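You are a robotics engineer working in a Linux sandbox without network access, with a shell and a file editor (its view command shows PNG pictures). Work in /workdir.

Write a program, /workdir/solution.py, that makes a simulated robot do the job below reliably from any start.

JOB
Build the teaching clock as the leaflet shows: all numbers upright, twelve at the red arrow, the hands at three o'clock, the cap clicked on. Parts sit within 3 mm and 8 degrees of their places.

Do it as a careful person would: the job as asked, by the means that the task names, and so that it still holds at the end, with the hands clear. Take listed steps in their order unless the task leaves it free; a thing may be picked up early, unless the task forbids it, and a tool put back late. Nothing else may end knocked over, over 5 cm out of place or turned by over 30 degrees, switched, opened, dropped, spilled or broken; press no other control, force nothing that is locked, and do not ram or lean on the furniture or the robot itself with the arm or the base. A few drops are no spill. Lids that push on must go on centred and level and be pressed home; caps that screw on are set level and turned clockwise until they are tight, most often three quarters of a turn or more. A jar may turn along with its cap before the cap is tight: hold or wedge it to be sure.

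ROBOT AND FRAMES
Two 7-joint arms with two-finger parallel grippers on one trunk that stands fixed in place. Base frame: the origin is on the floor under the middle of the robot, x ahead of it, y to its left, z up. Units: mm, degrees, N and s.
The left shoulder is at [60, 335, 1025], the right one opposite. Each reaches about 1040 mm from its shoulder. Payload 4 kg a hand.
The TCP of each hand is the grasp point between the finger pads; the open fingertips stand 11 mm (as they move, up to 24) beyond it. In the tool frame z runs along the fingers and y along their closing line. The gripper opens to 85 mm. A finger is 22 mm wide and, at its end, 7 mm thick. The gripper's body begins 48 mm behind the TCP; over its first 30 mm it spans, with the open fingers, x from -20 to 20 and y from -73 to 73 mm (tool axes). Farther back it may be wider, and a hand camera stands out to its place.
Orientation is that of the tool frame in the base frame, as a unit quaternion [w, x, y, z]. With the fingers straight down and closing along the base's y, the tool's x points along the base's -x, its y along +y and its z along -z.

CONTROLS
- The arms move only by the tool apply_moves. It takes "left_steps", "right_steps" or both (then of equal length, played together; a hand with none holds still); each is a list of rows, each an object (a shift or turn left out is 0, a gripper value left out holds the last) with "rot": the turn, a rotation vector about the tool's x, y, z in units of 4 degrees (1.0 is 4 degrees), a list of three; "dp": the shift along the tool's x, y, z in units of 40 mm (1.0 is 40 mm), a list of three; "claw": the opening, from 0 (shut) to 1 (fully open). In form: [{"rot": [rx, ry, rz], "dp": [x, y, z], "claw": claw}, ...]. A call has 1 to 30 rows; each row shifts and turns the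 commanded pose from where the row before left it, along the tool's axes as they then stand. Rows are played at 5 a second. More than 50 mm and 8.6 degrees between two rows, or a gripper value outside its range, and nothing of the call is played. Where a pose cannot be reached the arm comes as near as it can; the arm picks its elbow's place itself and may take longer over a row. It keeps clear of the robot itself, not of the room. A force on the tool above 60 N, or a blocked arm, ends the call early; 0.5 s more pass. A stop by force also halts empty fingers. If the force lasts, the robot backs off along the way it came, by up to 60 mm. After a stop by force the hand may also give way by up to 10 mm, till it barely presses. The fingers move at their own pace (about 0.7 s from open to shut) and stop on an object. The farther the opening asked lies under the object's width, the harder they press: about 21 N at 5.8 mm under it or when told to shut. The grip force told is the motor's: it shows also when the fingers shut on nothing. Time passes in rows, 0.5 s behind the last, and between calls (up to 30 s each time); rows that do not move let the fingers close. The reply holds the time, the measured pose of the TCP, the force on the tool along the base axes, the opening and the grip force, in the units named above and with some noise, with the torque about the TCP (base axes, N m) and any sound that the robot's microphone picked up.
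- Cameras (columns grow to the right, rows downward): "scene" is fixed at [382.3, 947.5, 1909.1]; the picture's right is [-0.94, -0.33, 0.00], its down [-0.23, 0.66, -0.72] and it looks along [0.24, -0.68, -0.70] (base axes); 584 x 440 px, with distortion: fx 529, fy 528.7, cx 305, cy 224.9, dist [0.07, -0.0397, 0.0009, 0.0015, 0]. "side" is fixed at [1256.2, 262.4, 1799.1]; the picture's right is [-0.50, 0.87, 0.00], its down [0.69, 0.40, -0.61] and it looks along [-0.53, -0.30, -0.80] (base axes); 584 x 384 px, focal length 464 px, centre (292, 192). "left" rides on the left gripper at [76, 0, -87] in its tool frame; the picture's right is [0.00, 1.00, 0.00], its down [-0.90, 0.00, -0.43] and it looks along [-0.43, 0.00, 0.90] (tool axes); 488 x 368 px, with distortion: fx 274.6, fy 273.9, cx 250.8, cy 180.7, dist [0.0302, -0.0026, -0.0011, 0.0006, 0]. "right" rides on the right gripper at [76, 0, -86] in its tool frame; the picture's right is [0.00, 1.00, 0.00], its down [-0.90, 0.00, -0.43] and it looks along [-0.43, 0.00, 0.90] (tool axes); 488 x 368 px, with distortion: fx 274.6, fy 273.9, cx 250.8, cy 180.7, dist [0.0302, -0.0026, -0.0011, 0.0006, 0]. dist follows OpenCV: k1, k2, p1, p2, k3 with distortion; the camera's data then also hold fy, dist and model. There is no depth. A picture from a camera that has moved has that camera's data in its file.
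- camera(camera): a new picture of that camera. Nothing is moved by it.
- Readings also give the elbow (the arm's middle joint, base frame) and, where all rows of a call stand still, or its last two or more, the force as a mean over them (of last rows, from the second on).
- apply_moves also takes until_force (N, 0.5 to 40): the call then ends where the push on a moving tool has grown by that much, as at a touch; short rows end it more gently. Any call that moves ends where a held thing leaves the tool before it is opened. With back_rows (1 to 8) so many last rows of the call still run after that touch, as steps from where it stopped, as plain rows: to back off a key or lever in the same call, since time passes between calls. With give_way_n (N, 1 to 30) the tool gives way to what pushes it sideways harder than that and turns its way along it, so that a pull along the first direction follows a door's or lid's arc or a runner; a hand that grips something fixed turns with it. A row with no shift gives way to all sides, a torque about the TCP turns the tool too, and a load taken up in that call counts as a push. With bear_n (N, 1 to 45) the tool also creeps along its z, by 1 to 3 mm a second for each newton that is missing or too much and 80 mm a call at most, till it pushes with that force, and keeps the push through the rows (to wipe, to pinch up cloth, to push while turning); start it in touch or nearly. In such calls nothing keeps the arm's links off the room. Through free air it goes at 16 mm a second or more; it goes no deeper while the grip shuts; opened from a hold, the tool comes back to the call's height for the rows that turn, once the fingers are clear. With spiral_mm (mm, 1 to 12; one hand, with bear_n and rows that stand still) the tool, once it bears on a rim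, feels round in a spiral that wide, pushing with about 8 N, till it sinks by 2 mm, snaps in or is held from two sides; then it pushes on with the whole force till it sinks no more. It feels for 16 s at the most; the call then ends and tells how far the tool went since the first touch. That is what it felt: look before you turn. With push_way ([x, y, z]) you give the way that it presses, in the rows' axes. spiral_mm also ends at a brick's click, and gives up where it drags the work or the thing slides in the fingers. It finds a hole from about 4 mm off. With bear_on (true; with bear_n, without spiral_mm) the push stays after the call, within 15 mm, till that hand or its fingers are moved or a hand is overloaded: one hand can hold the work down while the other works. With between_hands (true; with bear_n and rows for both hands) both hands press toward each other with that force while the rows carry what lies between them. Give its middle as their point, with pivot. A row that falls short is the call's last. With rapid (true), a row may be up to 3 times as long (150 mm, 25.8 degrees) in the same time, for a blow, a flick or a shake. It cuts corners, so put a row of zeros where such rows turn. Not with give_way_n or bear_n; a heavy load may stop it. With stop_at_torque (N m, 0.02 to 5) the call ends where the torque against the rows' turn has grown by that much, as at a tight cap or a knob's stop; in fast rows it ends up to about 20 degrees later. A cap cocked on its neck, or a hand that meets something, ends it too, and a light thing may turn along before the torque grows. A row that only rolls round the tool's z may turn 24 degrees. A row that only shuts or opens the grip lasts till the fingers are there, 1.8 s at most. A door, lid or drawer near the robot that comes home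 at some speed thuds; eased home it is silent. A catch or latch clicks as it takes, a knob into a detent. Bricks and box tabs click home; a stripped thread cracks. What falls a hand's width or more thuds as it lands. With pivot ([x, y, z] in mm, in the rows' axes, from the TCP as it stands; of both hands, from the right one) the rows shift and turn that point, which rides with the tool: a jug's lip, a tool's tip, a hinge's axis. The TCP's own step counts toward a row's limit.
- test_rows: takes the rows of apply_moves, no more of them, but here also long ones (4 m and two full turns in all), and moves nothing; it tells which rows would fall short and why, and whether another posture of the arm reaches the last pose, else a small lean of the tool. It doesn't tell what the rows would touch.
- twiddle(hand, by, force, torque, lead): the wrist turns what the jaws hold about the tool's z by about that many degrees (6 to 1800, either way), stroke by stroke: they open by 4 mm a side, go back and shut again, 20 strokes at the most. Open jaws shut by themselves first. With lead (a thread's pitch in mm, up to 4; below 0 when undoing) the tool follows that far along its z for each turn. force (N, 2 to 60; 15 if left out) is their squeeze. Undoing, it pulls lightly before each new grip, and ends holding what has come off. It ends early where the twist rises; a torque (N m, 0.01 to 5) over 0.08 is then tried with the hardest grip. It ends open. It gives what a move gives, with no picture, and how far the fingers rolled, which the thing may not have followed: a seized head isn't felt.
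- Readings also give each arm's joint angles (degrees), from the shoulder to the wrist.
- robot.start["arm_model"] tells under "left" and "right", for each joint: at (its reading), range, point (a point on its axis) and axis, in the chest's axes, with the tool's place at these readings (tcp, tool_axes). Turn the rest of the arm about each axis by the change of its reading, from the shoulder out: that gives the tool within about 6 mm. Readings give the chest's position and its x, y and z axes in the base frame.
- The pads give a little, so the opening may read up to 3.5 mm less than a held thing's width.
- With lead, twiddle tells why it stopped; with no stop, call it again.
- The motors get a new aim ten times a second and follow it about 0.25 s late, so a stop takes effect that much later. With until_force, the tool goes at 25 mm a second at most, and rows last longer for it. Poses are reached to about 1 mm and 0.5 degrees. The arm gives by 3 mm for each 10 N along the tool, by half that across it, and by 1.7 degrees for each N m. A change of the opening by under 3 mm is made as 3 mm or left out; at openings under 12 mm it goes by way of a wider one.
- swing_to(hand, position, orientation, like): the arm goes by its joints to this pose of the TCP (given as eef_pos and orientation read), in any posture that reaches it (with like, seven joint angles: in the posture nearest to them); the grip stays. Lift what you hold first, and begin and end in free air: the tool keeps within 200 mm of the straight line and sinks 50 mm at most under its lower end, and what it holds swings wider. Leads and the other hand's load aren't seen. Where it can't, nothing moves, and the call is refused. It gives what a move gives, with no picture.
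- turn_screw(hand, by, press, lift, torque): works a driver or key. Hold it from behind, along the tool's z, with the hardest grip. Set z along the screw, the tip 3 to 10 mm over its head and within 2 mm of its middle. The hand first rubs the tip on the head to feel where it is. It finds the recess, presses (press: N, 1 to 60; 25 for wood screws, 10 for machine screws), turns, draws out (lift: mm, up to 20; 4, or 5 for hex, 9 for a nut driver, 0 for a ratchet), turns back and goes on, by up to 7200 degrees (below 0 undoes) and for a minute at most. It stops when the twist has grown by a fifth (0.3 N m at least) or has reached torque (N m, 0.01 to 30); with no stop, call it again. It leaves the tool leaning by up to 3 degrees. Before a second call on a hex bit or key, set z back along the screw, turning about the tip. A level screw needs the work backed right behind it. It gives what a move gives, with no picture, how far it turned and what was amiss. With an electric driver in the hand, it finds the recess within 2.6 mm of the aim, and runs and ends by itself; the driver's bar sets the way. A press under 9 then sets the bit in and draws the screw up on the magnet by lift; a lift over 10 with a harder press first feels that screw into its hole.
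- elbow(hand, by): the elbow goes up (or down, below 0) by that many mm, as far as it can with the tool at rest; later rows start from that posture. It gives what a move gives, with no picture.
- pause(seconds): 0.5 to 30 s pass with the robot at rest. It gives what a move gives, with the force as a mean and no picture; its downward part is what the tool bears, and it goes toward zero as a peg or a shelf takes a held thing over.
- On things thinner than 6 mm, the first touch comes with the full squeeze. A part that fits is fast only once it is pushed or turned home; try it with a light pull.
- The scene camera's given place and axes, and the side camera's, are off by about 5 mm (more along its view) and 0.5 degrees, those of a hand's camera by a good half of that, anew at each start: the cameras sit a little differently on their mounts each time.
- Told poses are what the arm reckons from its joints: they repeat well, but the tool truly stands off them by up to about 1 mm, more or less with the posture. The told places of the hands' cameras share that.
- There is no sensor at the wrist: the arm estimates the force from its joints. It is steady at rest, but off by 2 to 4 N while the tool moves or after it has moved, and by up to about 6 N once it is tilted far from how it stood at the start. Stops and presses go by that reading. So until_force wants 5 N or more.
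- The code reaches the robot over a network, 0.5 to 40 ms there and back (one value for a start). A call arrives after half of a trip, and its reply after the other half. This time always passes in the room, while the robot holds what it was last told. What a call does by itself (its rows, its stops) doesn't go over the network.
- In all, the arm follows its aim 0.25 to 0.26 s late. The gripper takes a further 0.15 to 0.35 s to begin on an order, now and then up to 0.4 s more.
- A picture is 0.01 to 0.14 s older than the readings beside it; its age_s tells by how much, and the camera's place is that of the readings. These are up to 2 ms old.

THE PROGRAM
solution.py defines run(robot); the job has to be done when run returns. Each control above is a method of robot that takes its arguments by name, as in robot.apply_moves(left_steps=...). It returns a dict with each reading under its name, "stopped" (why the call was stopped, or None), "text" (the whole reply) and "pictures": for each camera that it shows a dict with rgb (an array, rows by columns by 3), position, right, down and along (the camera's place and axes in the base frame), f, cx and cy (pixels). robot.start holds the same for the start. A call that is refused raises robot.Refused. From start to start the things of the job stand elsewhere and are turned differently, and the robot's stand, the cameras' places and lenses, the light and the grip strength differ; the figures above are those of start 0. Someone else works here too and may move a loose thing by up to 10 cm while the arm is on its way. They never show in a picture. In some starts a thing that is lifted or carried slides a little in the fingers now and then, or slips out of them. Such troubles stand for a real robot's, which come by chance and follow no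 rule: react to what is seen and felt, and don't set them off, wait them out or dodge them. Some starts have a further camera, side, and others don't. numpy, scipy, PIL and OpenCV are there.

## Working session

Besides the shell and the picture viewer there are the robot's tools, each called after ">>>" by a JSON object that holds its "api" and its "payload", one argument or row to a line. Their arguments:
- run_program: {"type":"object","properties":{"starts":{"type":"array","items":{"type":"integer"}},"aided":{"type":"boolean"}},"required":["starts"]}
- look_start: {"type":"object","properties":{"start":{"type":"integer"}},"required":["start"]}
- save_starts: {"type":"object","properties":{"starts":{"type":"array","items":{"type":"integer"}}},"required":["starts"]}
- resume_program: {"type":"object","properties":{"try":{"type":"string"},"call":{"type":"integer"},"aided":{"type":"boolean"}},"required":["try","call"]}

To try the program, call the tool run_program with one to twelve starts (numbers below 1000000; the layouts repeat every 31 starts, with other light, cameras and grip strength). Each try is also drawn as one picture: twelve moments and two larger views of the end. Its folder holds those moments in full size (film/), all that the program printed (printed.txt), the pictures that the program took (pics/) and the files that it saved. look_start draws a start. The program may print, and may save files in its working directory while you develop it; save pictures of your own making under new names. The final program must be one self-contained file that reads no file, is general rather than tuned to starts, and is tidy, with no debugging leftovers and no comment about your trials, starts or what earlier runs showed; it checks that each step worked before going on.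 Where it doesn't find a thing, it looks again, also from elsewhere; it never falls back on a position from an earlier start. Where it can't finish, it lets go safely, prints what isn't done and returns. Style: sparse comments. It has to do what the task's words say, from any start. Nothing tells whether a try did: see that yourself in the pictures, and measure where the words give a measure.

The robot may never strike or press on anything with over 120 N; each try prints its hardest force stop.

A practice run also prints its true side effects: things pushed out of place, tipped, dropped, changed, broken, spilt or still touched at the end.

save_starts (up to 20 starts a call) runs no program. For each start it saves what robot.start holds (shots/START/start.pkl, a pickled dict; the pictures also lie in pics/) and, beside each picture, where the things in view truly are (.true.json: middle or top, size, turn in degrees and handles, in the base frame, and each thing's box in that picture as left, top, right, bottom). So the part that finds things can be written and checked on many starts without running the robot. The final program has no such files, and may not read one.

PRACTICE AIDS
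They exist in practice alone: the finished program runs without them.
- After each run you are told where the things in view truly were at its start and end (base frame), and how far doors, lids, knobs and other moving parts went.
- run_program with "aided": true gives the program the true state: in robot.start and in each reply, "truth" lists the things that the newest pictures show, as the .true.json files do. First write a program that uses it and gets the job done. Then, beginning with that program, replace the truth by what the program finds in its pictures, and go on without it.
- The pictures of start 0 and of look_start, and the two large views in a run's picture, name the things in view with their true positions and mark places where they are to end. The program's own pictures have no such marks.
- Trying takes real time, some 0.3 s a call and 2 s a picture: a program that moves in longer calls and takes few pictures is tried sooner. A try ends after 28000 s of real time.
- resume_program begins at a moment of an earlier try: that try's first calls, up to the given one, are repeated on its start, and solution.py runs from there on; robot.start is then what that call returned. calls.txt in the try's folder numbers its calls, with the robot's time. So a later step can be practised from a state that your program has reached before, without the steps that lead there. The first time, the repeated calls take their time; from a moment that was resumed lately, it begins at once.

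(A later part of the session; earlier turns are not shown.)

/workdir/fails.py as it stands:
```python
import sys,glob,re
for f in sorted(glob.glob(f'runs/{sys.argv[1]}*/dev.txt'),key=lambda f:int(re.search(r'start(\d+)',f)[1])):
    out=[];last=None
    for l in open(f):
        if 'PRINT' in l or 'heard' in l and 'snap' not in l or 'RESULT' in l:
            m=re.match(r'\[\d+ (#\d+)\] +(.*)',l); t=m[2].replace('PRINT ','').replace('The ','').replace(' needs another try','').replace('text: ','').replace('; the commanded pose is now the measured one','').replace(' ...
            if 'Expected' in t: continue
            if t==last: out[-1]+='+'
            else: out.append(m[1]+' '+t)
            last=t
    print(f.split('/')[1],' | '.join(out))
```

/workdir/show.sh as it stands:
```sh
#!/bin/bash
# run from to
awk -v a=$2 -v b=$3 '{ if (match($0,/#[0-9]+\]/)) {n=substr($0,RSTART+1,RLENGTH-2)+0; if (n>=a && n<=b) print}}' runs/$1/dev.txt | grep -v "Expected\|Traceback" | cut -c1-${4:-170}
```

>>> {"api": "run_program", "payload": {
  "starts": [33,36,39,40,41,42,45,47,52,53,56,60]
}}

```text
start 33: the program ran to its end; ended at 1008 s after 750 calls; force stops 0; side effects: none; picture: runs/016_start33/film.png
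truly, at the start (base frame, mm): teaching clock face middle [635.0, 0.0, 878.0], turned -90.0 degrees; number seven block middle [727.0, 433.0, 867.0], turned 27.0 degrees; number two block middle [497.0, 299.0, 860.0], turned -38.0 degrees; number twelve block middle [543.0, 252.0, 872.0], turned -67.0 degrees; number nine block middle [522.0, 163.0, 872.0], turned -146.0 degrees; number four block middle [733.0, 374.0, 872.0], turned -36.0 degrees; number five block middle [639.0, 406.0, 872.0], turned -1.0 degrees; number one block middle [515.0, -220.0, 872.0], turned 2.0 degrees; number ten block middle [514.0, -324.0, 872.0], turned -118.0 degrees; number six block middle [573.0, -293.0, 872.0], turned 107.0 degrees; number eleven block middle [558.0, -434.0, 860.0], turned 66.0 degrees; number three block middle [656.0, -276.0, 872.0], turned -139.0 degrees; number eight block middle [686.0, -400.0, 872.0], turned -170.0 degrees; hour hand middle [702.0, 203.0, 865.0], turned 96.0 degrees; minute hand middle [731.0, -185.0, 868.0], turned 52.0 degrees; axle cap middle [740.0, -291.0, 867.0], turned -51.0 degrees
truly, at the end (base frame, mm): teaching clock face middle [635.0, 0.0, 878.0], turned -90.0 degrees; number seven block middle [553.0, 47.0, 874.0], turned -90.0 degrees; number two block middle [681.0, -82.0, 874.0], turned -90.0 degrees; number twelve block middle [729.0, 1.0, 874.0], turned -90.0 degrees; number nine block middle [635.0, 94.0, 874.0], turned -90.0 degrees; number four block middle [588.0, -82.0, 874.0], turned -89.0 degrees; number five block middle [553.0, -47.0, 874.0], turned -89.0 degrees; number one block middle [716.0, -47.0, 874.0], turned -90.0 degrees; number ten block middle [682.0, 81.0, 874.0], turned -90.0 degrees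; number six block middle [541.0, 0.0, 874.0], turned -90.0 degrees; number eleven block middle [716.0, 47.0, 874.0], turned -90.0 degrees; number three block middle [635.0, -94.0, 874.0], turned -89.0 degrees; number eight block middle [588.0, 82.0, 874.0], turned -90.0 degrees; hour hand middle [635.0, -12.0, 877.0], turned 180.0 degrees; minute hand middle [658.0, 0.0, 889.0], turned -90.0 degrees; axle cap middle [635.0, 0.0, 904.0], turned -70.0 degrees
missing [] capped True retries 2

start 36: the program ran to its end; ended at 1898 s after 1372 calls; force stops 0; side effects: none; picture: runs/016_start36/film.png
truly, at the start (base frame, mm): teaching clock face middle [619.0, 111.0, 878.0], turned -92.0 degrees; number seven block middle [782.0, 491.0, 864.0], turned 102.0 degrees; number two block middle [575.0, 532.0, 868.0], turned 33.0 degrees; number twelve block middle [610.0, 438.0, 872.0], turned -84.0 degrees; number nine block middle [492.0, 360.0, 863.0], turned -108.0 degrees; number four block middle [732.0, 291.0, 872.0], turned 103.0 degrees; number five block middle [686.0, 477.0, 872.0], turned 72.0 degrees; number one block middle [540.0, -142.0, 872.0], turned -61.0 degrees; number ten block middle [640.0, -96.0, 872.0], turned -76.0 degrees; number six block middle [593.0, -273.0, 872.0], turned 117.0 degrees; number eleven block middle [681.0, -24.0, 860.0], turned 54.0 degrees; number three block middle [607.0, -206.0, 872.0], turned -109.0 degrees; number eight block middle [513.0, -285.0, 868.0], turned -88.0 degrees; hour hand middle [720.0, 385.0, 865.0], turned -145.0 degrees; minute hand middle [732.0, -167.0, 865.0], turned -19.0 degrees; axle cap middle [696.0, -329.0, 860.0], turned 11.0 degrees
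truly, at the end (base frame, mm): teaching clock face middle [619.0, 112.0, 878.0], turned -92.0 degrees; number seven block middle [539.0, 162.0, 874.0], turned -93.0 degrees; number two block middle [662.0, 28.0, 874.0], turned -92.0 degrees; number twelve block middle [713.0, 107.0, 874.0], turned -92.0 degrees; number nine block middle [622.0, 206.0, 874.0], turned -92.0 degrees; number four block middle [568.0, 32.0, 874.0], turned -92.0 degrees; number five block middle [536.0, 67.0, 874.0], turned -92.0 degrees; number one block middle [699.0, 61.0, 874.0], turned -92.0 degrees; number ten block middle [669.0, 191.0, 874.0], turned -92.0 degrees; number six block middle [525.0, 116.0, 874.0], turned -92.0 degrees; number eleven block middle [703.0, 155.0, 874.0], turned -92.0 degrees; number three block middle [615.0, 17.0, 874.0], turned -92.0 degrees; number eight block middle [575.0, 195.0, 874.0], turned -92.0 degrees; hour hand middle [618.0, 100.0, 877.0], turned 178.0 degrees; minute hand middle [642.0, 111.0, 889.0], turned -92.0 degrees; axle cap middle [578.0, 135.0, 881.0], turned -80.0 degrees
missing ['cap'] capped False retries 6

start 39: the program ran to its end; ended at 2247 s after 1574 calls; force stops 0; side effects: none; picture: runs/016_start39/film.png
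truly, at the start (base frame, mm): teaching clock face middle [614.0, 92.0, 878.0], turned -91.0 degrees; number seven block middle [505.0, 386.0, 867.0], turned -126.0 degrees; number two block middle [568.0, 434.0, 872.0], turned 103.0 degrees; number twelve block middle [527.0, 297.0, 872.0], turned 165.0 degrees; number nine block middle [537.0, 510.0, 872.0], turned 126.0 degrees; number four block middle [697.0, 551.0, 864.0], turned -11.0 degrees; number five block middle [731.0, 364.0, 872.0], turned 3.0 degrees; number one block middle [597.0, -88.0, 872.0], turned -10.0 degrees; number ten block middle [551.0, -283.0, 872.0], turned 146.0 degrees; number six block middle [640.0, -286.0, 872.0], turned 117.0 degrees; number eleven block middle [721.0, -278.0, 872.0], turned -24.0 degrees; number three block middle [688.0, -223.0, 872.0], turned -42.0 degrees; number eight block middle [633.0, -225.0, 872.0], turned 115.0 degrees; hour hand middle [671.0, 323.0, 865.0], turned 122.0 degrees; minute hand middle [695.0, -95.0, 865.0], turned -69.0 degrees; axle cap middle [736.0, -339.0, 860.0], turned 13.0 degrees
truly, at the end (base frame, mm): teaching clock face middle [614.0, 92.0, 878.0], turned -91.0 degrees; number seven block middle [533.0, 140.0, 874.0], turned -91.0 degrees; number two block middle [660.0, 9.0, 874.0], turned -90.0 degrees; number twelve block middle [708.0, 90.0, 874.0], turned -91.0 degrees; number nine block middle [615.0, 186.0, 874.0], turned -91.0 degrees; number four block middle [566.0, 10.0, 874.0], turned -91.0 degrees; number five block middle [532.0, 45.0, 874.0], turned -91.0 degrees; number one block middle [695.0, 44.0, 874.0], turned -91.0 degrees; number ten block middle [662.0, 173.0, 874.0], turned -90.0 degrees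; number six block middle [520.0, 92.0, 874.0], turned -91.0 degrees; number eleven block middle [696.0, 138.0, 874.0], turned -91.0 degrees; number three block middle [613.0, -3.0, 874.0], turned -91.0 degrees; number eight block middle [568.0, 173.0, 874.0], turned -91.0 degrees; hour hand middle [614.0, 80.0, 877.0], turned 179.0 degrees; minute hand middle [637.0, 91.0, 889.0], turned -90.0 degrees; axle cap middle [570.0, 112.0, 881.0], turned 139.0 degrees
missing ['cap'] capped False retries 13

start 40: the program ran to its end; ended at 1714 s after 1227 calls; force stops 0; side effects: none; picture: runs/016_start40/film.png
truly, at the start (base frame, mm): teaching clock face middle [627.0, 49.0, 878.0], turned -1.0 degrees; number seven block middle [535.0, 482.0, 867.0], turned 156.0 degrees; number two block middle [616.0, 294.0, 872.0], turned 45.0 degrees; number twelve block middle [726.0, 287.0, 872.0], turned 30.0 degrees; number nine block middle [652.0, 388.0, 872.0], turned -42.0 degrees; number four block middle [674.0, 334.0, 872.0], turned 170.0 degrees; number five block middle [533.0, 258.0, 869.0], turned 88.0 degrees; number one block middle [503.0, -210.0, 867.0], turned 17.0 degrees; number ten block middle [638.0, -232.0, 872.0], turned 47.0 degrees; number six block middle [503.0, -275.0, 868.0], turned -134.0 degrees; number eleven block middle [550.0, -135.0, 872.0], turned 144.0 degrees; number three block middle [654.0, -321.0, 872.0], turned -14.0 degrees; number eight block middle [596.0, -311.0, 872.0], turned -161.0 degrees; hour hand middle [655.0, 469.0, 865.0], turned -176.0 degrees; minute hand middle [707.0, -187.0, 865.0], turned 21.0 degrees; axle cap middle [779.0, -298.0, 858.0], turned 88.0 degrees
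truly, at the end (base frame, mm): teaching clock face middle [651.0, 31.0, 878.0], turned 1.0 degrees; number seven block middle [605.0, -50.0, 874.0], turned 1.0 degrees; number two block middle [733.0, 79.0, 874.0], turned 0.0 degrees; number twelve block middle [650.0, 126.0, 874.0], turned 1.0 degrees; number nine block middle [557.0, 30.0, 874.0], turned 0.0 degrees; number four block middle [733.0, -15.0, 874.0], turned 0.0 degrees; number five block middle [699.0, -49.0, 874.0], turned 1.0 degrees; number one block middle [697.0, 113.0, 874.0], turned 0.0 degrees; number ten block middle [569.0, 77.0, 874.0], turned 1.0 degrees; number six block middle [652.0, -63.0, 874.0], turned 1.0 degrees; number eleven block middle [603.0, 112.0, 874.0], turned 0.0 degrees; number three block middle [745.0, 32.0, 874.0], turned 0.0 degrees; number eight block middle [571.0, -17.0, 874.0], turned 1.0 degrees; hour hand middle [663.0, 31.0, 877.0], turned -90.0 degrees; minute hand middle [651.0, 54.0, 889.0], turned 1.0 degrees; axle cap middle [608.0, 13.0, 881.0], turned -179.0 degrees
missing ['cap'] capped False retries 9

start 41: the program ran to its end; ended at 752 s after 558 calls; force stops 0; side effects: none; picture: runs/016_start41/film.png
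truly, at the start (base frame, mm): teaching clock face middle [630.0, 52.0, 878.0], turned -92.0 degrees; number seven block middle [563.0, 450.0, 872.0], turned 113.0 degrees; number two block middle [674.0, 462.0, 872.0], turned -75.0 degrees; number twelve block middle [540.0, 225.0, 872.0], turned -152.0 degrees; number nine block middle [757.0, 483.0, 863.0], turned -108.0 degrees; number four block middle [730.0, 422.0, 872.0], turned -48.0 degrees; number five block middle [514.0, 420.0, 872.0], turned 161.0 degrees; number one block middle [530.0, -133.0, 872.0], turned -70.0 degrees; number ten block middle [646.0, -191.0, 872.0], turned -94.0 degrees; number six block middle [740.0, -309.0, 872.0], turned -179.0 degrees; number eleven block middle [574.0, -83.0, 866.0], turned -165.0 degrees; number three block middle [604.0, -253.0, 872.0], turned -115.0 degrees; number eight block middle [692.0, -332.0, 872.0], turned -38.0 degrees; hour hand middle [745.0, 330.0, 861.0], turned -162.0 degrees; minute hand middle [735.0, -146.0, 865.0], turned -94.0 degrees; axle cap middle [680.0, -274.0, 867.0], turned 89.0 degrees
truly, at the end (base frame, mm): teaching clock face middle [630.0, 52.0, 878.0], turned -92.0 degrees; number seven block middle [549.0, 101.0, 874.0], turned -92.0 degrees; number two block middle [675.0, -31.0, 874.0], turned -91.0 degrees; number twelve block middle [724.0, 49.0, 874.0], turned -91.0 degrees; number nine block middle [633.0, 146.0, 874.0], turned -92.0 degrees; number four block middle [581.0, -28.0, 874.0], turned -92.0 degrees; number five block middle [547.0, 8.0, 874.0], turned -92.0 degrees; number one block middle [710.0, 2.0, 874.0], turned -91.0 degrees; number ten block middle [679.0, 132.0, 874.0], turned -92.0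 degrees; number six block middle [536.0, 54.0, 874.0], turned -91.0 degrees; number eleven block middle [713.0, 97.0, 874.0], turned -92.0 degrees; number three block middle [627.0, -42.0, 874.0], turned -92.0 degrees; number eight block middle [585.0, 135.0, 874.0], turned -91.0 degrees; hour hand middle [630.0, 41.0, 877.0], turned 178.0 degrees; minute hand middle [653.0, 51.0, 889.0], turned -92.0 degrees; axle cap middle [630.0, 52.0, 904.0], turned 115.0 degrees
missing [] capped True retries 0

start 42: the program ran to its end; ended at 1070 s after 748 calls; force stops 0; side effects: none; picture: runs/016_start42/film.png
truly, at the start (base frame, mm): teaching clock face middle [669.0, 56.0, 878.0], turned -90.0 degrees; number seven block middle [601.0, 447.0, 872.0], turned -18.0 degrees; number two block middle [693.0, 194.0, 860.0], turned -110.0 degrees; number twelve block middle [556.0, 409.0, 863.0], turned -29.0 degrees; number nine block middle [694.0, 468.0, 872.0], turned -26.0 degrees; number four block middle [743.0, 272.0, 872.0], turned -7.0 degrees; number five block middle [804.0, 441.0, 872.0], turned -30.0 degrees; number one block middle [760.0, -218.0, 872.0], turned -108.0 degrees; number ten block middle [623.0, -358.0, 872.0], turned -26.0 degrees; number six block middle [573.0, -152.0, 872.0], turned -81.0 degrees; number eleven block middle [725.0, -175.0, 872.0], turned 91.0 degrees; number three block middle [617.0, -134.0, 872.0], turned -82.0 degrees; number eight block middle [723.0, -325.0, 872.0], turned 153.0 degrees; hour hand middle [685.0, 374.0, 865.0], turned -146.0 degrees; minute hand middle [800.0, -132.0, 865.0], turned -40.0 degrees; axle cap middle [737.0, -264.0, 867.0], turned 93.0 degrees
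truly, at the end (base frame, mm): teaching clock face middle [669.0, 56.0, 878.0], turned -90.0 degrees; number seven block middle [588.0, 104.0, 874.0], turned -90.0 degrees; number two block middle [716.0, -26.0, 874.0], turned -90.0 degrees; number twelve block middle [764.0, 55.0, 874.0], turned -90.0 degrees; number nine block middle [670.0, 150.0, 874.0], turned -90.0 degrees; number four block middle [622.0, -26.0, 874.0], turned -90.0 degrees; number five block middle [588.0, 9.0, 874.0], turned -90.0 degrees; number one block middle [750.0, 8.0, 874.0], turned -90.0 degrees; number ten block middle [717.0, 137.0, 874.0], turned -91.0 degrees; number six block middle [575.0, 56.0, 874.0], turned -90.0 degrees; number eleven block middle [751.0, 103.0, 874.0], turned -90.0 degrees; number three block middle [669.0, -38.0, 874.0], turned -90.0 degrees; number eight block middle [622.0, 138.0, 874.0], turned -90.0 degrees; hour hand middle [670.0, 44.0, 877.0], turned 180.0 degrees; minute hand middle [693.0, 55.0, 889.0], turned -90.0 degrees; axle cap middle [669.0, 56.0, 904.0], turned 120.0 degrees
missing [] capped True retries 1

start 45: the program ran to its end; ended at 862 s after 660 calls; force stops 0; side effects: none; picture: runs/016_start45/film.png
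truly, at the start (base frame, mm): teaching clock face middle [635.0, 100.0, 878.0], turned -90.0 degrees; number seven block middle [676.0, 382.0, 872.0], turned -11.0 degrees; number two block middle [725.0, 439.0, 872.0], turned -152.0 degrees; number twelve block middle [505.0, 466.0, 872.0], turned 77.0 degrees; number nine block middle [591.0, 281.0, 872.0], turned 157.0 degrees; number four block middle [626.0, 369.0, 872.0], turned -94.0 degrees; number five block middle [719.0, 330.0, 872.0], turned -85.0 degrees; number one block middle [682.0, -313.0, 872.0], turned -70.0 degrees; number ten block middle [531.0, -124.0, 872.0], turned -11.0 degrees; number six block middle [555.0, -52.0, 869.0], turned 155.0 degrees; number eleven block middle [660.0, -47.0, 860.0], turned 59.0 degrees; number three block middle [624.0, -149.0, 872.0], turned 154.0 degrees; number eight block middle [761.0, -288.0, 869.0], turned 72.0 degrees; hour hand middle [677.0, 525.0, 865.0], turned 135.0 degrees; minute hand middle [728.0, -146.0, 865.0], turned -95.0 degrees; axle cap middle [697.0, -244.0, 867.0], turned -46.0 degrees
truly, at the end (base frame, mm): teaching clock face middle [635.0, 100.0, 878.0], turned -90.0 degrees; number seven block middle [553.0, 147.0, 874.0], turned -90.0 degrees; number two block middle [682.0, 18.0, 874.0], turned -89.0 degrees; number twelve block middle [729.0, 100.0, 874.0], turned -90.0 degrees; number nine block middle [635.0, 194.0, 874.0], turned -90.0 degrees; number four block middle [588.0, 18.0, 874.0], turned -90.0 degrees; number five block middle [553.0, 53.0, 874.0], turned -90.0 degrees; number one block middle [717.0, 53.0, 874.0], turned -90.0 degrees; number ten block middle [682.0, 182.0, 874.0], turned -90.0 degrees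; number six block middle [540.0, 100.0, 874.0], turned -90.0 degrees; number eleven block middle [717.0, 148.0, 874.0], turned -90.0 degrees; number three block middle [635.0, 6.0, 874.0], turned -90.0 degrees; number eight block middle [588.0, 182.0, 874.0], turned -90.0 degrees; hour hand middle [635.0, 89.0, 877.0], turned -179.0 degrees; minute hand middle [658.0, 100.0, 889.0], turned -90.0 degrees; axle cap middle [635.0, 100.0, 904.0], turned -24.0 degrees
missing [] capped True retries 1

start 47: the program ran to its end; ended at 743 s after 555 calls; force stops 0; side effects: none; picture: runs/016_start47/film.png
truly, at the start (base frame, mm): teaching clock face middle [624.0, 141.0, 878.0], turned -89.0 degrees; number seven block middle [483.0, 467.0, 864.0], turned 98.0 degrees; number two block middle [685.0, 575.0, 872.0], turned 113.0 degrees; number twelve block middle [567.0, 577.0, 872.0], turned -122.0 degrees; number nine block middle [579.0, 451.0, 872.0], turned 73.0 degrees; number four block middle [650.0, 523.0, 872.0], turned 57.0 degrees; number five block middle [597.0, 323.0, 869.0], turned 26.0 degrees; number one block middle [584.0, -93.0, 872.0], turned -88.0 degrees; number ten block middle [503.0, -47.0, 863.0], turned 179.0 degrees; number six block middle [656.0, -200.0, 872.0], turned 110.0 degrees; number eleven block middle [634.0, -40.0, 872.0], turned 127.0 degrees; number three block middle [737.0, -257.0, 872.0], turned 20.0 degrees; number eight block middle [528.0, -110.0, 872.0], turned -159.0 degrees; hour hand middle [752.0, 391.0, 861.0], turned -10.0 degrees; minute hand middle [713.0, -102.0, 865.0], turned 117.0 degrees; axle cap middle [698.0, -196.0, 867.0], turned -164.0 degrees
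truly, at the end (base frame, mm): teaching clock face middle [624.0, 141.0, 878.0], turned -89.0 degrees; number seven block middle [542.0, 187.0, 874.0], turned -90.0 degrees; number two block middle [672.0, 60.0, 874.0], turned -89.0 degrees; number twelve block middle [719.0, 142.0, 874.0], turned -89.0 degrees; number nine block middle [623.0, 235.0, 874.0], turned -90.0 degrees; number four block middle [578.0, 59.0, 874.0], turned -90.0 degrees; number five block middle [543.0, 93.0, 874.0], turned -89.0 degrees; number one block middle [706.0, 95.0, 874.0], turned -89.0 degrees; number ten block middle [670.0, 223.0, 874.0], turned -89.0 degrees; number six block middle [531.0, 140.0, 874.0], turned -89.0 degrees; number eleven block middle [705.0, 189.0, 874.0], turned -89.0 degrees; number three block middle [626.0, 47.0, 874.0], turned -89.0 degrees; number eight block middle [576.0, 222.0, 874.0], turned -89.0 degrees; hour hand middle [624.0, 129.0, 877.0], turned -180.0 degrees; minute hand middle [647.0, 141.0, 889.0], turned -90.0 degrees; axle cap middle [624.0, 141.0, 904.0], turned -125.0 degrees
missing [] capped True retries 0

start 52: the program ran to its end; ended at 754 s after 562 calls; force stops 0; side effects: none; picture: runs/016_start52/film.png
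truly, at the start (base frame, mm): teaching clock face middle [635.0, 150.0, 878.0], turned -90.0 degrees; number seven block middle [488.0, 390.0, 864.0], turned -165.0 degrees; number two block middle [640.0, 357.0, 872.0], turned -94.0 degrees; number twelve block middle [532.0, 553.0, 872.0], turned 173.0 degrees; number nine block middle [688.0, 465.0, 872.0], turned 77.0 degrees; number four block middle [733.0, 526.0, 872.0], turned -57.0 degrees; number five block middle [535.0, 503.0, 872.0], turned -31.0 degrees; number one block middle [710.0, -263.0, 872.0], turned -147.0 degrees; number ten block middle [596.0, -122.0, 872.0], turned -67.0 degrees; number six block middle [578.0, -243.0, 872.0], turned -121.0 degrees; number eleven block middle [537.0, 0.0, 869.0], turned -141.0 degrees; number three block middle [529.0, -223.0, 872.0], turned 30.0 degrees; number eight block middle [607.0, -53.0, 872.0], turned -41.0 degrees; hour hand middle [758.0, 395.0, 861.0], turned -8.0 degrees; minute hand middle [763.0, -102.0, 865.0], turned -99.0 degrees; axle cap middle [720.0, -188.0, 867.0], turned -173.0 degrees
truly, at the end (base frame, mm): teaching clock face middle [635.0, 150.0, 878.0], turned -90.0 degrees; number seven block middle [554.0, 197.0, 874.0], turned -90.0 degrees; number two block middle [682.0, 69.0, 874.0], turned -90.0 degrees; number twelve block middle [729.0, 150.0, 874.0], turned -90.0 degrees; number nine block middle [635.0, 244.0, 874.0], turned -90.0 degrees; number four block middle [588.0, 68.0, 874.0], turned -90.0 degrees; number five block middle [554.0, 103.0, 874.0], turned -90.0 degrees; number one block middle [716.0, 103.0, 874.0], turned -90.0 degrees; number ten block middle [682.0, 232.0, 874.0], turned -90.0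 degrees; number six block middle [540.0, 150.0, 874.0], turned -90.0 degrees; number eleven block middle [716.0, 197.0, 874.0], turned -91.0 degrees; number three block middle [635.0, 56.0, 874.0], turned -89.0 degrees; number eight block middle [588.0, 231.0, 874.0], turned -89.0 degrees; hour hand middle [635.0, 139.0, 877.0], turned -179.0 degrees; minute hand middle [658.0, 150.0, 889.0], turned -90.0 degrees; axle cap middle [635.0, 150.0, 904.0], turned -109.0 degrees
missing [] capped True retries 2

start 53: the program ran to its end; ended at 792 s after 584 calls; force stops 0; side effects: none; picture: runs/016_start53/film.png
truly, at the start (base frame, mm): teaching clock face middle [635.0, 50.0, 878.0], turned -90.0 degrees; number seven block middle [546.0, 233.0, 872.0], turned 143.0 degrees; number two block middle [691.0, 309.0, 872.0], turned 78.0 degrees; number twelve block middle [670.0, 497.0, 863.0], turned 172.0 degrees; number nine block middle [582.0, 418.0, 872.0], turned -33.0 degrees; number four block middle [711.0, 239.0, 872.0], turned 153.0 degrees; number five block middle [663.0, 399.0, 872.0], turned 70.0 degrees; number one block middle [560.0, -353.0, 872.0], turned -156.0 degrees; number ten block middle [666.0, -174.0, 872.0], turned -131.0 degrees; number six block middle [535.0, -216.0, 872.0], turned 152.0 degrees; number eleven block middle [626.0, -120.0, 872.0], turned 121.0 degrees; number three block middle [631.0, -282.0, 872.0], turned -52.0 degrees; number eight block middle [613.0, -337.0, 872.0], turned 141.0 degrees; hour hand middle [727.0, 475.0, 863.0], turned 139.0 degrees; minute hand middle [750.0, -185.0, 865.0], turned -35.0 degrees; axle cap middle [718.0, -350.0, 867.0], turned 174.0 degrees
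truly, at the end (base frame, mm): teaching clock face middle [635.0, 50.0, 878.0], turned -90.0 degrees; number seven block middle [554.0, 97.0, 874.0], turned -90.0 degrees; number two block middle [682.0, -31.0, 874.0], turned -90.0 degrees; number twelve block middle [729.0, 50.0, 874.0], turned -90.0 degrees; number nine block middle [635.0, 145.0, 874.0], turned -90.0 degrees; number four block middle [588.0, -32.0, 874.0], turned -90.0 degrees; number five block middle [554.0, 4.0, 874.0], turned -90.0 degrees; number one block middle [716.0, 4.0, 874.0], turned -90.0 degrees; number ten block middle [682.0, 132.0, 874.0], turned -90.0 degrees; number six block middle [542.0, 51.0, 874.0], turned -89.0 degrees; number eleven block middle [717.0, 98.0, 874.0], turned -90.0 degrees; number three block middle [635.0, -43.0, 874.0], turned -90.0 degrees; number eight block middle [588.0, 132.0, 874.0], turned -90.0 degrees; hour hand middle [635.0, 39.0, 877.0], turned 180.0 degrees; minute hand middle [658.0, 51.0, 889.0], turned -90.0 degrees; axle cap middle [635.0, 50.0, 904.0], turned -158.0 degrees
missing [] capped True retries 0

start 56: the program ran to its end; ended at 863 s after 633 calls; force stops 0; side effects: none; picture: runs/016_start56/film.png
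truly, at the start (base frame, mm): teaching clock face middle [635.0, 0.0, 878.0], turned -90.0 degrees; number seven block middle [587.0, 416.0, 872.0], turned -91.0 degrees; number two block middle [621.0, 212.0, 872.0], turned -106.0 degrees; number twelve block middle [608.0, 275.0, 872.0], turned 123.0 degrees; number nine block middle [520.0, 295.0, 872.0], turned 84.0 degrees; number four block middle [697.0, 231.0, 872.0], turned 40.0 degrees; number five block middle [673.0, 414.0, 872.0], turned -161.0 degrees; number one block middle [504.0, -226.0, 867.0], turned 80.0 degrees; number ten block middle [653.0, -352.0, 872.0], turned -151.0 degrees; number six block middle [569.0, -259.0, 872.0], turned 7.0 degrees; number eleven block middle [731.0, -280.0, 872.0], turned 129.0 degrees; number three block middle [578.0, -131.0, 863.0], turned -56.0 degrees; number eight block middle [575.0, -418.0, 872.0], turned 136.0 degrees; hour hand middle [737.0, 332.0, 865.0], turned 47.0 degrees; minute hand middle [705.0, -203.0, 865.0], turned -144.0 degrees; axle cap middle [710.0, -370.0, 867.0], turned 90.0 degrees
truly, at the end (base frame, mm): teaching clock face middle [635.0, 0.0, 878.0], turned -90.0 degrees; number seven block middle [553.0, 47.0, 874.0], turned -90.0 degrees; number two block middle [682.0, -81.0, 874.0], turned -90.0 degrees; number twelve block middle [729.0, 0.0, 874.0], turned -90.0 degrees; number nine block middle [635.0, 94.0, 874.0], turned -90.0 degrees; number four block middle [587.0, -81.0, 874.0], turned -90.0 degrees; number five block middle [553.0, -47.0, 874.0], turned -91.0 degrees; number one block middle [716.0, -47.0, 874.0], turned -90.0 degrees; number ten block middle [682.0, 82.0, 874.0], turned -90.0 degrees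; number six block middle [541.0, 0.0, 874.0], turned -90.0 degrees; number eleven block middle [717.0, 47.0, 874.0], turned -90.0 degrees; number three block middle [635.0, -94.0, 874.0], turned -90.0 degrees; number eight block middle [588.0, 82.0, 874.0], turned -89.0 degrees; hour hand middle [635.0, -11.0, 877.0], turned 179.0 degrees; minute hand middle [658.0, 0.0, 889.0], turned -90.0 degrees; axle cap middle [635.0, 0.0, 904.0], turned 123.0 degrees
missing [] capped True retries 1

start 60: the program ran to its end; ended at 2776 s after 1905 calls; force stops 0; side effects: none; picture: runs/016_start60/film.png
truly, at the start (base frame, mm): teaching clock face middle [685.0, 50.0, 878.0], turned -90.0 degrees; number seven block middle [758.0, 326.0, 872.0], turned -40.0 degrees; number two block middle [735.0, 480.0, 872.0], turned 130.0 degrees; number twelve block middle [632.0, 373.0, 872.0], turned 131.0 degrees; number nine block middle [646.0, 292.0, 872.0], turned 78.0 degrees; number four block middle [693.0, 189.0, 864.0], turned 95.0 degrees; number five block middle [782.0, 262.0, 872.0], turned 47.0 degrees; number one block middle [630.0, -298.0, 872.0], turned 6.0 degrees; number ten block middle [705.0, -255.0, 872.0], turned -158.0 degrees; number six block middle [696.0, -122.0, 872.0], turned -179.0 degrees; number eleven block middle [533.0, -151.0, 860.0], turned -150.0 degrees; number three block middle [699.0, -318.0, 872.0], turned -96.0 degrees; number eight block middle [672.0, -364.0, 872.0], turned 25.0 degrees; hour hand middle [791.0, 391.0, 865.0], turned 75.0 degrees; minute hand middle [791.0, -324.0, 865.0], turned -171.0 degrees; axle cap middle [733.0, -403.0, 858.0], turned 68.0 degrees
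truly, at the end (base frame, mm): teaching clock face middle [686.0, 52.0, 878.0], turned -89.0 degrees; number seven block middle [603.0, 97.0, 874.0], turned -89.0 degrees; number two block middle [734.0, -29.0, 874.0], turned -88.0 degrees; number twelve block middle [779.0, 54.0, 874.0], turned -89.0 degrees; number nine block middle [683.0, 146.0, 874.0], turned -89.0 degrees; number four block middle [641.0, -31.0, 874.0], turned -89.0 degrees; number five block middle [605.0, 3.0, 874.0], turned -89.0 degrees; number one block middle [768.0, 6.0, 874.0], turned -89.0 degrees; number ten block middle [731.0, 134.0, 874.0], turned -89.0 degrees; number six block middle [592.0, 50.0, 874.0], turned -89.0 degrees; number eleven block middle [766.0, 100.0, 874.0], turned -89.0 degrees; number three block middle [687.0, -42.0, 874.0], turned -89.0 degrees; number eight block middle [637.0, 132.0, 874.0], turned -89.0 degrees; hour hand middle [686.0, 41.0, 877.0], turned -179.0 degrees; minute hand middle [709.0, 52.0, 889.0], turned -89.0 degrees; axle cap middle [640.0, 67.0, 881.0], turned -121.0 degrees
missing ['cap'] capped False retries 24
```

```bash
cd /workdir && python3 fails.py 016 | cut -c1-700; grep -n "===== cap" runs/016_start{36,39,40,60}/dev.txt | head -20
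```

```text
016_start33 #470 b12: stopped in row 3 (right hand): the held thing left the tool. | #510 b12: stopped in row 4 (right hand): the held thing left the tool. | #750 RESULT missing [] capped True retries 2
016_start36 #823 cap: it no longer lies where it was seen.++ | #1295 cap: no grasp is free and within reach.+ | #1369 Stopped: the leaflet's next step cannot follow | #1372 RESULT missing ['cap'] capped False retries 6
016_start39 #81 b2: stopped in row 16 (left hand): the held thing left the tool. | #157 b2: stopped in row 4 (left hand): the held thing left the tool. | #266 b3: stopped in row 5 (right hand): the held thing left the tool. | #458 b8: it no longer lies where it was seen. | #535 b9: stopped in row 1 (left hand): the held thing left the tool. | #869 cap: it no longer lies where it was seen.+++++ | #1454 cap: the fingers did not get hold of it. | #1572 Stopped: the leaflet's next step cannot follow | #1574 RESULT missing ['cap'] capped False retries 13
016_start40 #564 cap: it no longer lies where it was seen.+++++++ | #1225 Stopped: the leaflet's next step cannot follow | #1227 RESULT missing ['cap'] capped False retries 9
016_start41 #558 RESULT missing [] capped True retries 0
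016_start42 #212 b2: it sits so in the fingers that they would touch the clock. | #748 RESULT missing [] capped True retries 1
016_start45 #448 b12: stopped in row 7 (left hand): the held thing left the tool. | #660 RESULT missing [] capped True retries 1
016_start47 #555 RESULT missing [] capped True retries 0
016_start52 #216 b7: it no longer lies where it was seen. | #255 b8: it no longer lies where it was seen. | #562 RESULT missing [] capped True retries 2
016_start53 #584 RESULT missing [] capped True retries 0
016_start56 #347 b9: it no longer lies where it was seen. | #633 RESULT missing [] capped True retries 1
016_start60 #252 b4 is left out for now: it is not to be seen. | #369 b4: stopped in row 8 (left hand): the held thing left the tool. | #410 b4: the fingers met something on the way down.+++ | #517 b7: stopped in row 6 (left hand): the held thing left the tool. | #645 heard: thud | #646 b9: stopped in row 4 (left hand): the held thing left the tool. | #694 b10: stopped in row 5 (right hand): the held thing left the tool. | #773 b10: it sits so in the fingers that they would touch the clock. | #848 b10: the fingers did not get hold of it. | #947 b10: it sits so in the fingers that they would touch the clock. | #1214 cap: it no longer lies where it was seen. | #1271 cap: the fingers did not ge
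runs/016_start36/dev.txt:226:[833 #589] ===== cap (resume call 589)
runs/016_start36/dev.txt:334:[1201 #857] ===== cap (resume call 857)
runs/016_start36/dev.txt:434:[1582 #1137] ===== cap (resume call 1137)
runs/016_start39/dev.txt:266:[1154 #797] ===== cap (resume call 797)
runs/016_start39/dev.txt:367:[1550 #1082] ===== cap (resume call 1082)
runs/016_start39/dev.txt:462:[1888 #1313] ===== cap (resume call 1313)
runs/016_start40/dev.txt:210:[625 #481] ===== cap (resume call 481)
runs/016_start40/dev.txt:307:[1009 #736] ===== cap (resume call 736)
runs/016_start40/dev.txt:404:[1367 #983] ===== cap (resume call 983)
runs/016_start60/dev.txt:346:[1727 #1145] ===== cap (resume call 1145)
runs/016_start60/dev.txt:461:[2086 #1410] ===== cap (resume call 1410)
runs/016_start60/dev.txt:562:[2446 #1678] ===== cap (resume call 1678)
```

```bash
cd /workdir && ./show.sh 016_start36 589 860 150 | grep -v "face\|held\|near" | head -60; echo; ./show.sh 016_start40 481 640 150 | grep -v "face\|near" | head -50
```

```text
[833 #589] seated block 1 0.89
[833 #589] seated block 2 0.89
[833 #589] seated block 3 0.87
[833 #589] seated block 4 0.87
[833 #589] seated block 5 0.87
[833 #589] seated block 6 0.90
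[833 #589] seated block 7 0.92
[833 #589] seated block 8 0.91
[833 #589] seated block 9 0.91
[833 #589] seated block 10 0.90
[833 #589] seated block 11 0.90
[833 #589] seated block 12 0.86
[833 #589] seated hour hand 0.61 [-0.  -0.1  0.  -0.  -0.  -0.1]
[833 #589] seated minute hand 0.81 [ 0.  -0.   0.   0.  -0.   0.2]
[833 #589] ===== cap (resume call 589)
[838 #593] inspect cap 0.91 1.04 False 1 [ 694.9 -329.3  859.1] tilt 90 ('black', array([ 698. , -329.8,  854.1]))
[838 #593] PLAN cap right w20 tilt 90 lean 20->20 cost 18.9 tip [ 0.   0.  -1.5] rest
[844 #595] hover 0.62 [-0.   0.6  0.  -0.  -0.   0. ]
[874 #619] inspect cap 0.96 1.14 True 0 [574.8 131.1 880.5] tilt 90 ('black', array([575.8, 130.5, 879.7]))
[874 #619] PLAN cap left w20 tilt 90 lean 3->0 cost 7.9 tip [-0.  5. -3.] rest
[884 #622] hover 0.85 [ 0.2  0.3 -0.   0.   0.   0. ]
[904 #641] inspect cap 0.97 1.12 True 0 [576.2 129.7 880.3] tilt 90 ('black', array([576.5, 130.8, 879.8]))
[904 #641] PLAN cap left w20 tilt 90 lean 1->0 cost 7.8 tip [-0.  5. -3.] rest
[908 #643] hover 0.87 [ 0.5 -0.2 -0.  -0.   0.  -0. ]
[932 #664] inspect cap 0.96 1.11 False 1 [576.4 130.4 880.3] tilt 90 ('black', array([576.5, 130.6, 879.6]))
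[932 #664] PLAN cap left w20 tilt 90 lean 1->0 cost 7.8 tip [-0.   2.5 -3. ] rest
[938 #666] hover 0.89 [ 0.4 -0.  -0.  -0.   0.   0. ]
[961 #687] inspect cap 0.98 1.12 False 1 [602.5 154.7 880. ] tilt 90 ('black', array([602.6, 154.8, 879.6]))
[961 #687] PLAN cap left w20 tilt 90 lean 4->0 cost 7.9 tip [-0.   2.5 -3. ] rest
[969 #689] hover 0.91 [ 0.2 -0.4 -0.  -0.   0.  -0. ]
[990 #708] inspect cap 0.94 1.05 False 1 [601.7 155.6 880.4] tilt 90 ('black', array([601.5, 154.3, 880.1]))
[990 #708] PLAN cap left w20 tilt 90 lean 1->0 cost 7.8 tip [-0.   5.   4.5] rest
[998 #710] hover 0.85 [ 0.7 -0.1 -0.  -0.   0.  -0. ]
[1018 #727] inspect cap 0.91 1.04 False 1 [602.  154.8 879.8] tilt 90 ('black', array([602.1, 154.6, 879.8]))
[1018 #727] PLAN cap left w20 tilt 90 lean 11->10 cost 8.6 tip [ 0.  0. -3.] rest
[1026 #729] hover 0.90 [-0.3  0.4 -0.  -0.   0.  -0. ]
[1052 #750] inspect cap 0.98 1.09 False 1 [603.4 154.  880.4] tilt 90 ('black', array([602.4, 154.5, 878. ]))
[1052 #750] PLAN cap left w20 tilt 90 lean 5->0 cost 8.0 tip [-0.  5. -3.] rest
[1059 #752] hover 0.81 [ 0.7  0.  -0.  -0.   0.   0. ]
[1089 #775] inspect cap 0.96 1.18 True 0 [575.9 130.4 880.3] tilt 90 ('black', array([576.5, 130.2, 879.8]))
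[1089 #775] PLAN cap left w20 tilt 90 lean 11->10 cost 8.0 tip [-0.   2.5  1.1] rest
[1094 #777] hover 0.91 [ 0.2  0.3 -0.  -0.   0.  -0. ]
[1121 #800] inspect cap 0.95 1.08 False 1 [603.2 155.1 880.2] tilt 90 ('black', array([602.4, 155.4, 879.6]))
[1121 #800] PLAN cap left w20 tilt 90 lean 10->10 cost 8.0 tip [-0.   2.5  2.6] rest
[1129 #802] hover 0.90 [-0.1 -0.1 -0.   0.   0.   0. ]
[1147 #821] inspect cap 0.70 0.70 False 1 [603.8 155.8 881.2] tilt 36 ('black', array([602.9, 155.5, 878.9]))
[1147 #821] PLAN cap left w20 tilt 36 lean 26->10 cost 4.5 tip [ 0.   0.  -1.5] rest
[1154 #823] hover 0.22 [-0.6 -0.1 -0.  -0.  -0.   0. ]
[1154 #823] hover2 0.29 [-0.4  0.8  0.   0.  -0.   0. ]
[1154 #823] PRINT The cap needs another try: it no longer lies where it was seen.
[1161 #828] inspect cap 0.97 1.13 True 0 [603.1 154.1 880. ] tilt 90 ('black', array([603.8, 155.8, 881.2]))
[1161 #828] PLAN cap right w20 tilt 90 lean 20->20 cost 8.7 tip [-0.   2.3 -3.9] rest
[1174 #832] hover 0.95 [ 0.7 -0.3  0.  -0.   0.   0. ]
[1194 #852] ----- review
[1201 #857] seated block 1 0.90
[1201 #857] seated block 2 0.90
[1201 #857] seated block 3 0.90
[1201 #857] seated block 4 0.90
[1201 #857] seated block 5 0.90
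[1201 #857] seated block 6 0.90

[625 #481] seated block 1 0.93
[625 #481] seated block 2 0.92
[625 #481] seated block 3 0.93
[625 #481] seated block 4 0.90
[625 #481] seated block 5 0.90
[625 #481] seated block 6 0.90
[625 #481] seated block 7 0.94
[625 #481] seated block 8 0.94
[625 #481] seated block 9 0.94
[625 #481] seated block 10 0.93
[625 #481] seated block 11 0.94
[625 #481] seated block 12 0.93
[625 #481] seated hour hand 0.58 [ 0.1 -0.3  0.  -0.  -0.  -0.8]
[625 #481] seated minute hand 0.72 [ 0.2 -0.2  0.   0.   0.   0.6]
[625 #481] ===== cap (resume call 481)
[633 #485] inspect cap 1.02 1.29 True 0 [ 779.6 -297.9  857.5] tilt 180 ('black', array([ 778.2, -296.5,  863.9]))
[633 #485] PLAN cap right w20 tilt 180 lean 50->40 cost 14.2 tip [ 0.   0.  -1.5] rest
[638 #487] hover 0.12 [-1.6  1.6 -0.  -0.  -0.  -0. ]
[638 #487] hover2 0.85 [-0.3 -0.9  0.   0.   0.  -0. ]
[652 #497] held 0.93 [ 0.2  0.   0.1 -0.  -0.1 -0. ] open 19.20
[653 #499] held 0.90 [ 0.  -0.  -0.  -0.  -0.1 -0. ] open 19.20
[663 #506] inspect cap 0.95 1.17 True 0 [610.3  15.5 880.3] tilt 90 ('black', array([609.7,  12.4, 880.2]))
[663 #506] PLAN cap left w20 tilt 90 lean 4->0 cost 8.4 tip [-0.   2.5  3. ] rest
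[674 #510] hover 0.85 [ 0.1 -0.5  0.  -0.  -0.  -0. ]
[688 #523] held 0.88 [-0.  -0.2 -0.3 -0.   0.   0. ] open 19.60
[689 #525] held 0.94 [ 0.  -0.  -0.  -0.   0.1  0. ] open 19.60
[701 #534] inspect cap 0.90 1.11 True 0 [611.3  11.9 880.3] tilt 90 ('black', array([611.1,  11.8, 880.9]))
[701 #534] PLAN cap right w20 tilt 90 lean 6->0 cost 8.0 tip [-0.   2.5 -3. ] rest
[710 #537] hover 0.87 [ 0.3  0.4 -0.  -0.   0.   0. ]
[721 #547] held 0.70 [-0.2  0.  -0.6 -0.  -0.1  0. ] open 20.00
[723 #549] held 0.77 [-0.  -0.2  0.5  0.  -0.1  0. ] open 20.00
[742 #562] inspect cap 0.69 0.69 False 1 [636.1 -11.1 881.7] tilt 27 ('black', array([634.8,  -9.9, 880.6]))
[742 #562] PLAN cap right w20 tilt 27 lean 27->0 cost 5.0 tip [0. 0. 0.] rest
[751 #564] hover 0.39 [-1.   0.7 -0.  -0.   0.   0. ]
[751 #564] hover2 0.43 [-0.9  0.8 -0.   0.   0.   0. ]
[751 #564] PRINT The cap needs another try: it no longer lies where it was seen.
[775 #576] inspect cap 0.56 0.61 False 2 [782.3 176.5 858.6] tilt 72 ('black', array([781.3, 176.5, 858.1]))
[775 #576] PLAN cap left w20 tilt 72 lean 9->10 cost 8.3 tip [-0.   2.5 -0.4] rest
[782 #578] hover 0.32 [-0.3 -0.6 -0.   0.   0.  -0. ]
[782 #578] hover2 0.44 [ 0.1 -0.7  0.   0.  -0.  -0. ]
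[782 #578] PRINT The cap needs another try: it no longer lies where it was seen.
[789 #584] inspect cap 1.00 1.22 True 0 [634.3 -11.2 880.8] tilt 90 ('black', array([636.1, -11.1, 881.7]))
[789 #584] PLAN cap right w20 tilt 90 lean 1->0 cost 7.8 tip [-0.  5. -3.] rest
[799 #588] hover 0.94 [ 0.8  0.4 -0.  -0.   0.   0. ]
[807 #595] held 0.88 [-0.1  0.1 -0.2  0.  -0.1  0. ] open 19.60
[809 #597] held 0.93 [-0.  -0.1  0.2 -0.  -0.1  0. ] open 19.60
[830 #611] inspect cap 0.96 1.01 False 1 [633.3  -9.7 880.5] tilt 90 ('black', array([633.8,  -9.5, 880.7]))
[830 #611] PLAN cap right w20 tilt 90 lean 1->0 cost 7.8 tip [-0.   2.5 -3. ] rest
[838 #613] hover 0.97 [ 0.2  0.4 -0.  -0.   0.   0. ]
[847 #623] held 0.91 [-0.1  0.  -0.1 -0.  -0.   0. ] open 19.60
```

```bash
cd /workdir && ./show.sh 016_start60 170 500 210 | grep -v "face\|near\|seated" | head -70
```

```text
[253 #179] stock hour hand 0.77 [802. 387. 866.] | block 6 1.05 [ 698. -120.  870.] | block 4 0.78 [693. 188. 861.] | block 5 0.96 [782. 262. 871.] | block 8 1.17 [ 673. -364.  872.] | block 7 1.07 [757. 327. 8
[286 #189] inspect None ('yellow', array([693. , 188. , 860.5]))
[294 #193] inspect block 6 0.72 0.93 True 0 [ 696.6 -120.6  874.7] tilt 0 ('yellow', array([ 698.1, -120.5,  870. ]))
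[300 #197] inspect block 5 0.85 1.10 True 0 [781.9 262.6 872.5] tilt 0 ('yellow', array([781.6, 262.4, 871.2]))
[335 #232] stock hour hand 0.80 [802. 388. 865.] | block 6 1.04 [ 697. -121.  872.] | block 5 0.99 [782. 263. 872.] | block 4 0.69 [693. 188. 865.] | block 7 1.06 [757. 327. 873.] | block 8 1.20 [ 673. -363.  8
[353 #236] inspect block 6 0.82 1.07 True 0 [ 697.6 -121.3  872.4] tilt 0 ('yellow', array([ 697.4, -121.1,  872.2]))
[378 #247] inspect None ('yellow', array([692.6, 188.1, 865. ]))
[387 #252] inspect block 5 0.81 1.06 True 0 [782.  263.1 874.4] tilt 0 ('yellow', array([782. , 262.8, 872.1]))
[387 #252] PRINT The block 4 is left out for now: it is not to be seen.
[387 #252] ===== block 5 (resume call 252)
[392 #257] inspect block 5 0.84 1.08 True 0 [781.9 263.2 874.1] tilt 0 ('yellow', array([782. , 263.1, 874.4]))
[392 #257] PLAN block 5 left w32 tilt 0 lean 20->20 cost 1.5 tip [1.4 0.  4.2] FINAL
[396 #260] hover 0.81 [ 0.5 -0.3 -0.  -0.   0.   0. ]
[414 #275] held 0.96 [-0.1  0.   0.5 -0.3 -0.   0.1] open 32.00
[417 #278] held 0.70 [-0.5 -0.1  1.  -0.  -0.7 -0.1] open 32.00
[425 #287] insert block 5 [ 0.4  0.1  2.7 -0.3 -0.1 -0.2]
[429 #291] ===== block 6 (resume call 291)
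[436 #297] inspect block 6 0.85 1.08 True 0 [ 695.7 -121.4  873.1] tilt 0 ('yellow', array([ 697.6, -121.3,  872.4]))
[436 #297] PLAN block 6 right w26 tilt 0 lean 0->0 cost 0.6 tip [0. 0. 0.] FINAL
[443 #300] hover 0.85 [ 3.1 -1.  -0.  -0.   0.  -0. ]
[454 #310] held 0.71 [ 0.3 -0.1  2.1 -0.   0.3  0.1] open 25.90
[456 #312] held 0.94 [-0.2  0.   0.4  0.   0.2  0. ] open 25.90
[461 #318] insert block 6 [-0.6  1.   1.9  0.1 -0.2  0.4]
[463 #321] ===== block 4 (resume call 321)
[487 #345] stock hour hand 0.79 [803. 388. 865.] | block 4 0.84 [693. 188. 863.] | block 8 1.12 [ 673. -364.  870.] | block 9 1.14 [645. 292. 872.] | block 7 1.11 [758. 327. 872.] | block 12 1.07 [632. 373. 872
[511 #353] inspect block 4 0.73 0.53 False 0 [693.4 190.3 864.5] tilt 90 ('yellow', array([693.1, 188.5, 862.7]))
[511 #353] PLAN block 4 left w32 tilt 90 lean 0->0 cost 11.4 tip [-4. -0. -2.] rest
[522 #355] hover 0.76 [ 0.6 -1.8  0.   0.  -0.  -0. ]
[535 #368]   stop: stopped in row 8 (left hand): the held thing left the tool; the commanded pose is now the measured one
[538 #369] PRINT The block 4 needs another try: stopped in row 8 (left hand): the held thing left the tool; the commanded pose is now the measured one.
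[544 #374] inspect None ('yellow', array([679.6, 126.3, 871.9]))
[569 #397] stock hour hand 0.77 [803. 388. 865.] | block 4 0.91 [841. 193. 862.] | block 8 1.16 [ 673. -365.  871.] | block 7 0.99 [758. 327. 871.] | block 9 1.11 [645. 292. 871.] | block 10 0.93 [ 706. -255.  
[589 #402] inspect block 4 0.87 1.06 True 0 [840.4 194.7 864. ] tilt 90 ('yellow', array([841.4, 193.3, 862. ]))
[589 #402] PLAN block 4 left w26 tilt 90 lean 30->30 cost 10.6 tip [-0.  4.  0.] rest
[600 #404] hover 0.92 [-0.3 -0.1 -0.   0.   0.   0. ]
[606 #410] PRINT The block 4 needs another try: the fingers met something on the way down.
[612 #415] inspect block 4 0.89 1.07 True 0 [840.5 195.1 865.4] tilt 90 ('yellow', array([840.4, 194.7, 864. ]))
[612 #415] PLAN block 4 left w26 tilt 90 lean 30->30 cost 10.6 tip [0. 3. 0.] rest
[624 #417] hover 0.88 [-0.7 -0.  -0.   0.  -0.   0. ]
[630 #422] PRINT The block 4 needs another try: the fingers met something on the way down.
[635 #427] inspect block 4 0.81 0.99 True 0 [840.4 194.5 864.2] tilt 90 ('yellow', array([840.5, 195.1, 865.4]))
[635 #427] PLAN block 4 left w26 tilt 90 lean 20->40 cost 10.7 tip [-0.7  0.9  0. ] rest
[646 #429] hover 0.91 [-0.2 -0.2 -0.   0.  -0.   0. ]
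[650 #432] PRINT The block 4 needs another try: the fingers met something on the way down.
[658 #439] inspect block 4 0.89 1.08 True 0 [840.7 194.5 864.7] tilt 90 ('yellow', array([840.4, 194.5, 864.2]))
[658 #439] PLAN block 4 left w26 tilt 90 lean 20->40 cost 11.0 tip [ 0.7 -0.9  0. ] rest
[670 #441] hover 0.92 [-0.2 -0.2  0.  -0.   0.  -0. ]
[676 #446] PRINT The block 4 needs another try: the fingers met something on the way down.
[682 #451] inspect block 4 0.87 1.06 True 0 [840.4 194.6 864.8] tilt 90 ('yellow', array([840.7, 194.5, 864.7]))
[682 #451] PLAN block 4 left w26 tilt 90 lean 20->40 cost 11.5 tip [ 0.7 -3.9  0. ] rest
[693 #453] hover 0.95 [-0.  -0.4 -0.  -0.   0.  -0. ]
[705 #462] held 0.66 [ 0.2  0.   0.2  0.  -0.1 -0.1] open 25.90
[706 #464] held 0.95 [-0.  -0.  -0.2  0.  -0.1 -0.1] open 25.90
[718 #473] inspect block 4 0.80 1.01 True 0 [703.4  92.2 885.7] tilt 90 ('yellow', array([703.9,  92. , 885.4]))
[718 #473] PLAN block 4 right w32 tilt 90 lean 50->40 cost 7.1 tip [1.3 2.2 6.9] FINAL
[737 #477] hover 0.75 [ 2.2 -0.7  0.   0.  -0.  -0. ]
[753 #489] held 0.83 [-0.1 -0.2 -0.4  0.1 -0.3  0. ] open 32.40
[756 #492] held 0.80 [ 0.   0.1 -0.3  0.  -0.3 -0.1] open 32.40
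[762 #499] insert block 4 [-0.4  0.1 -0.7  0.1  0.3 -0.1]
```

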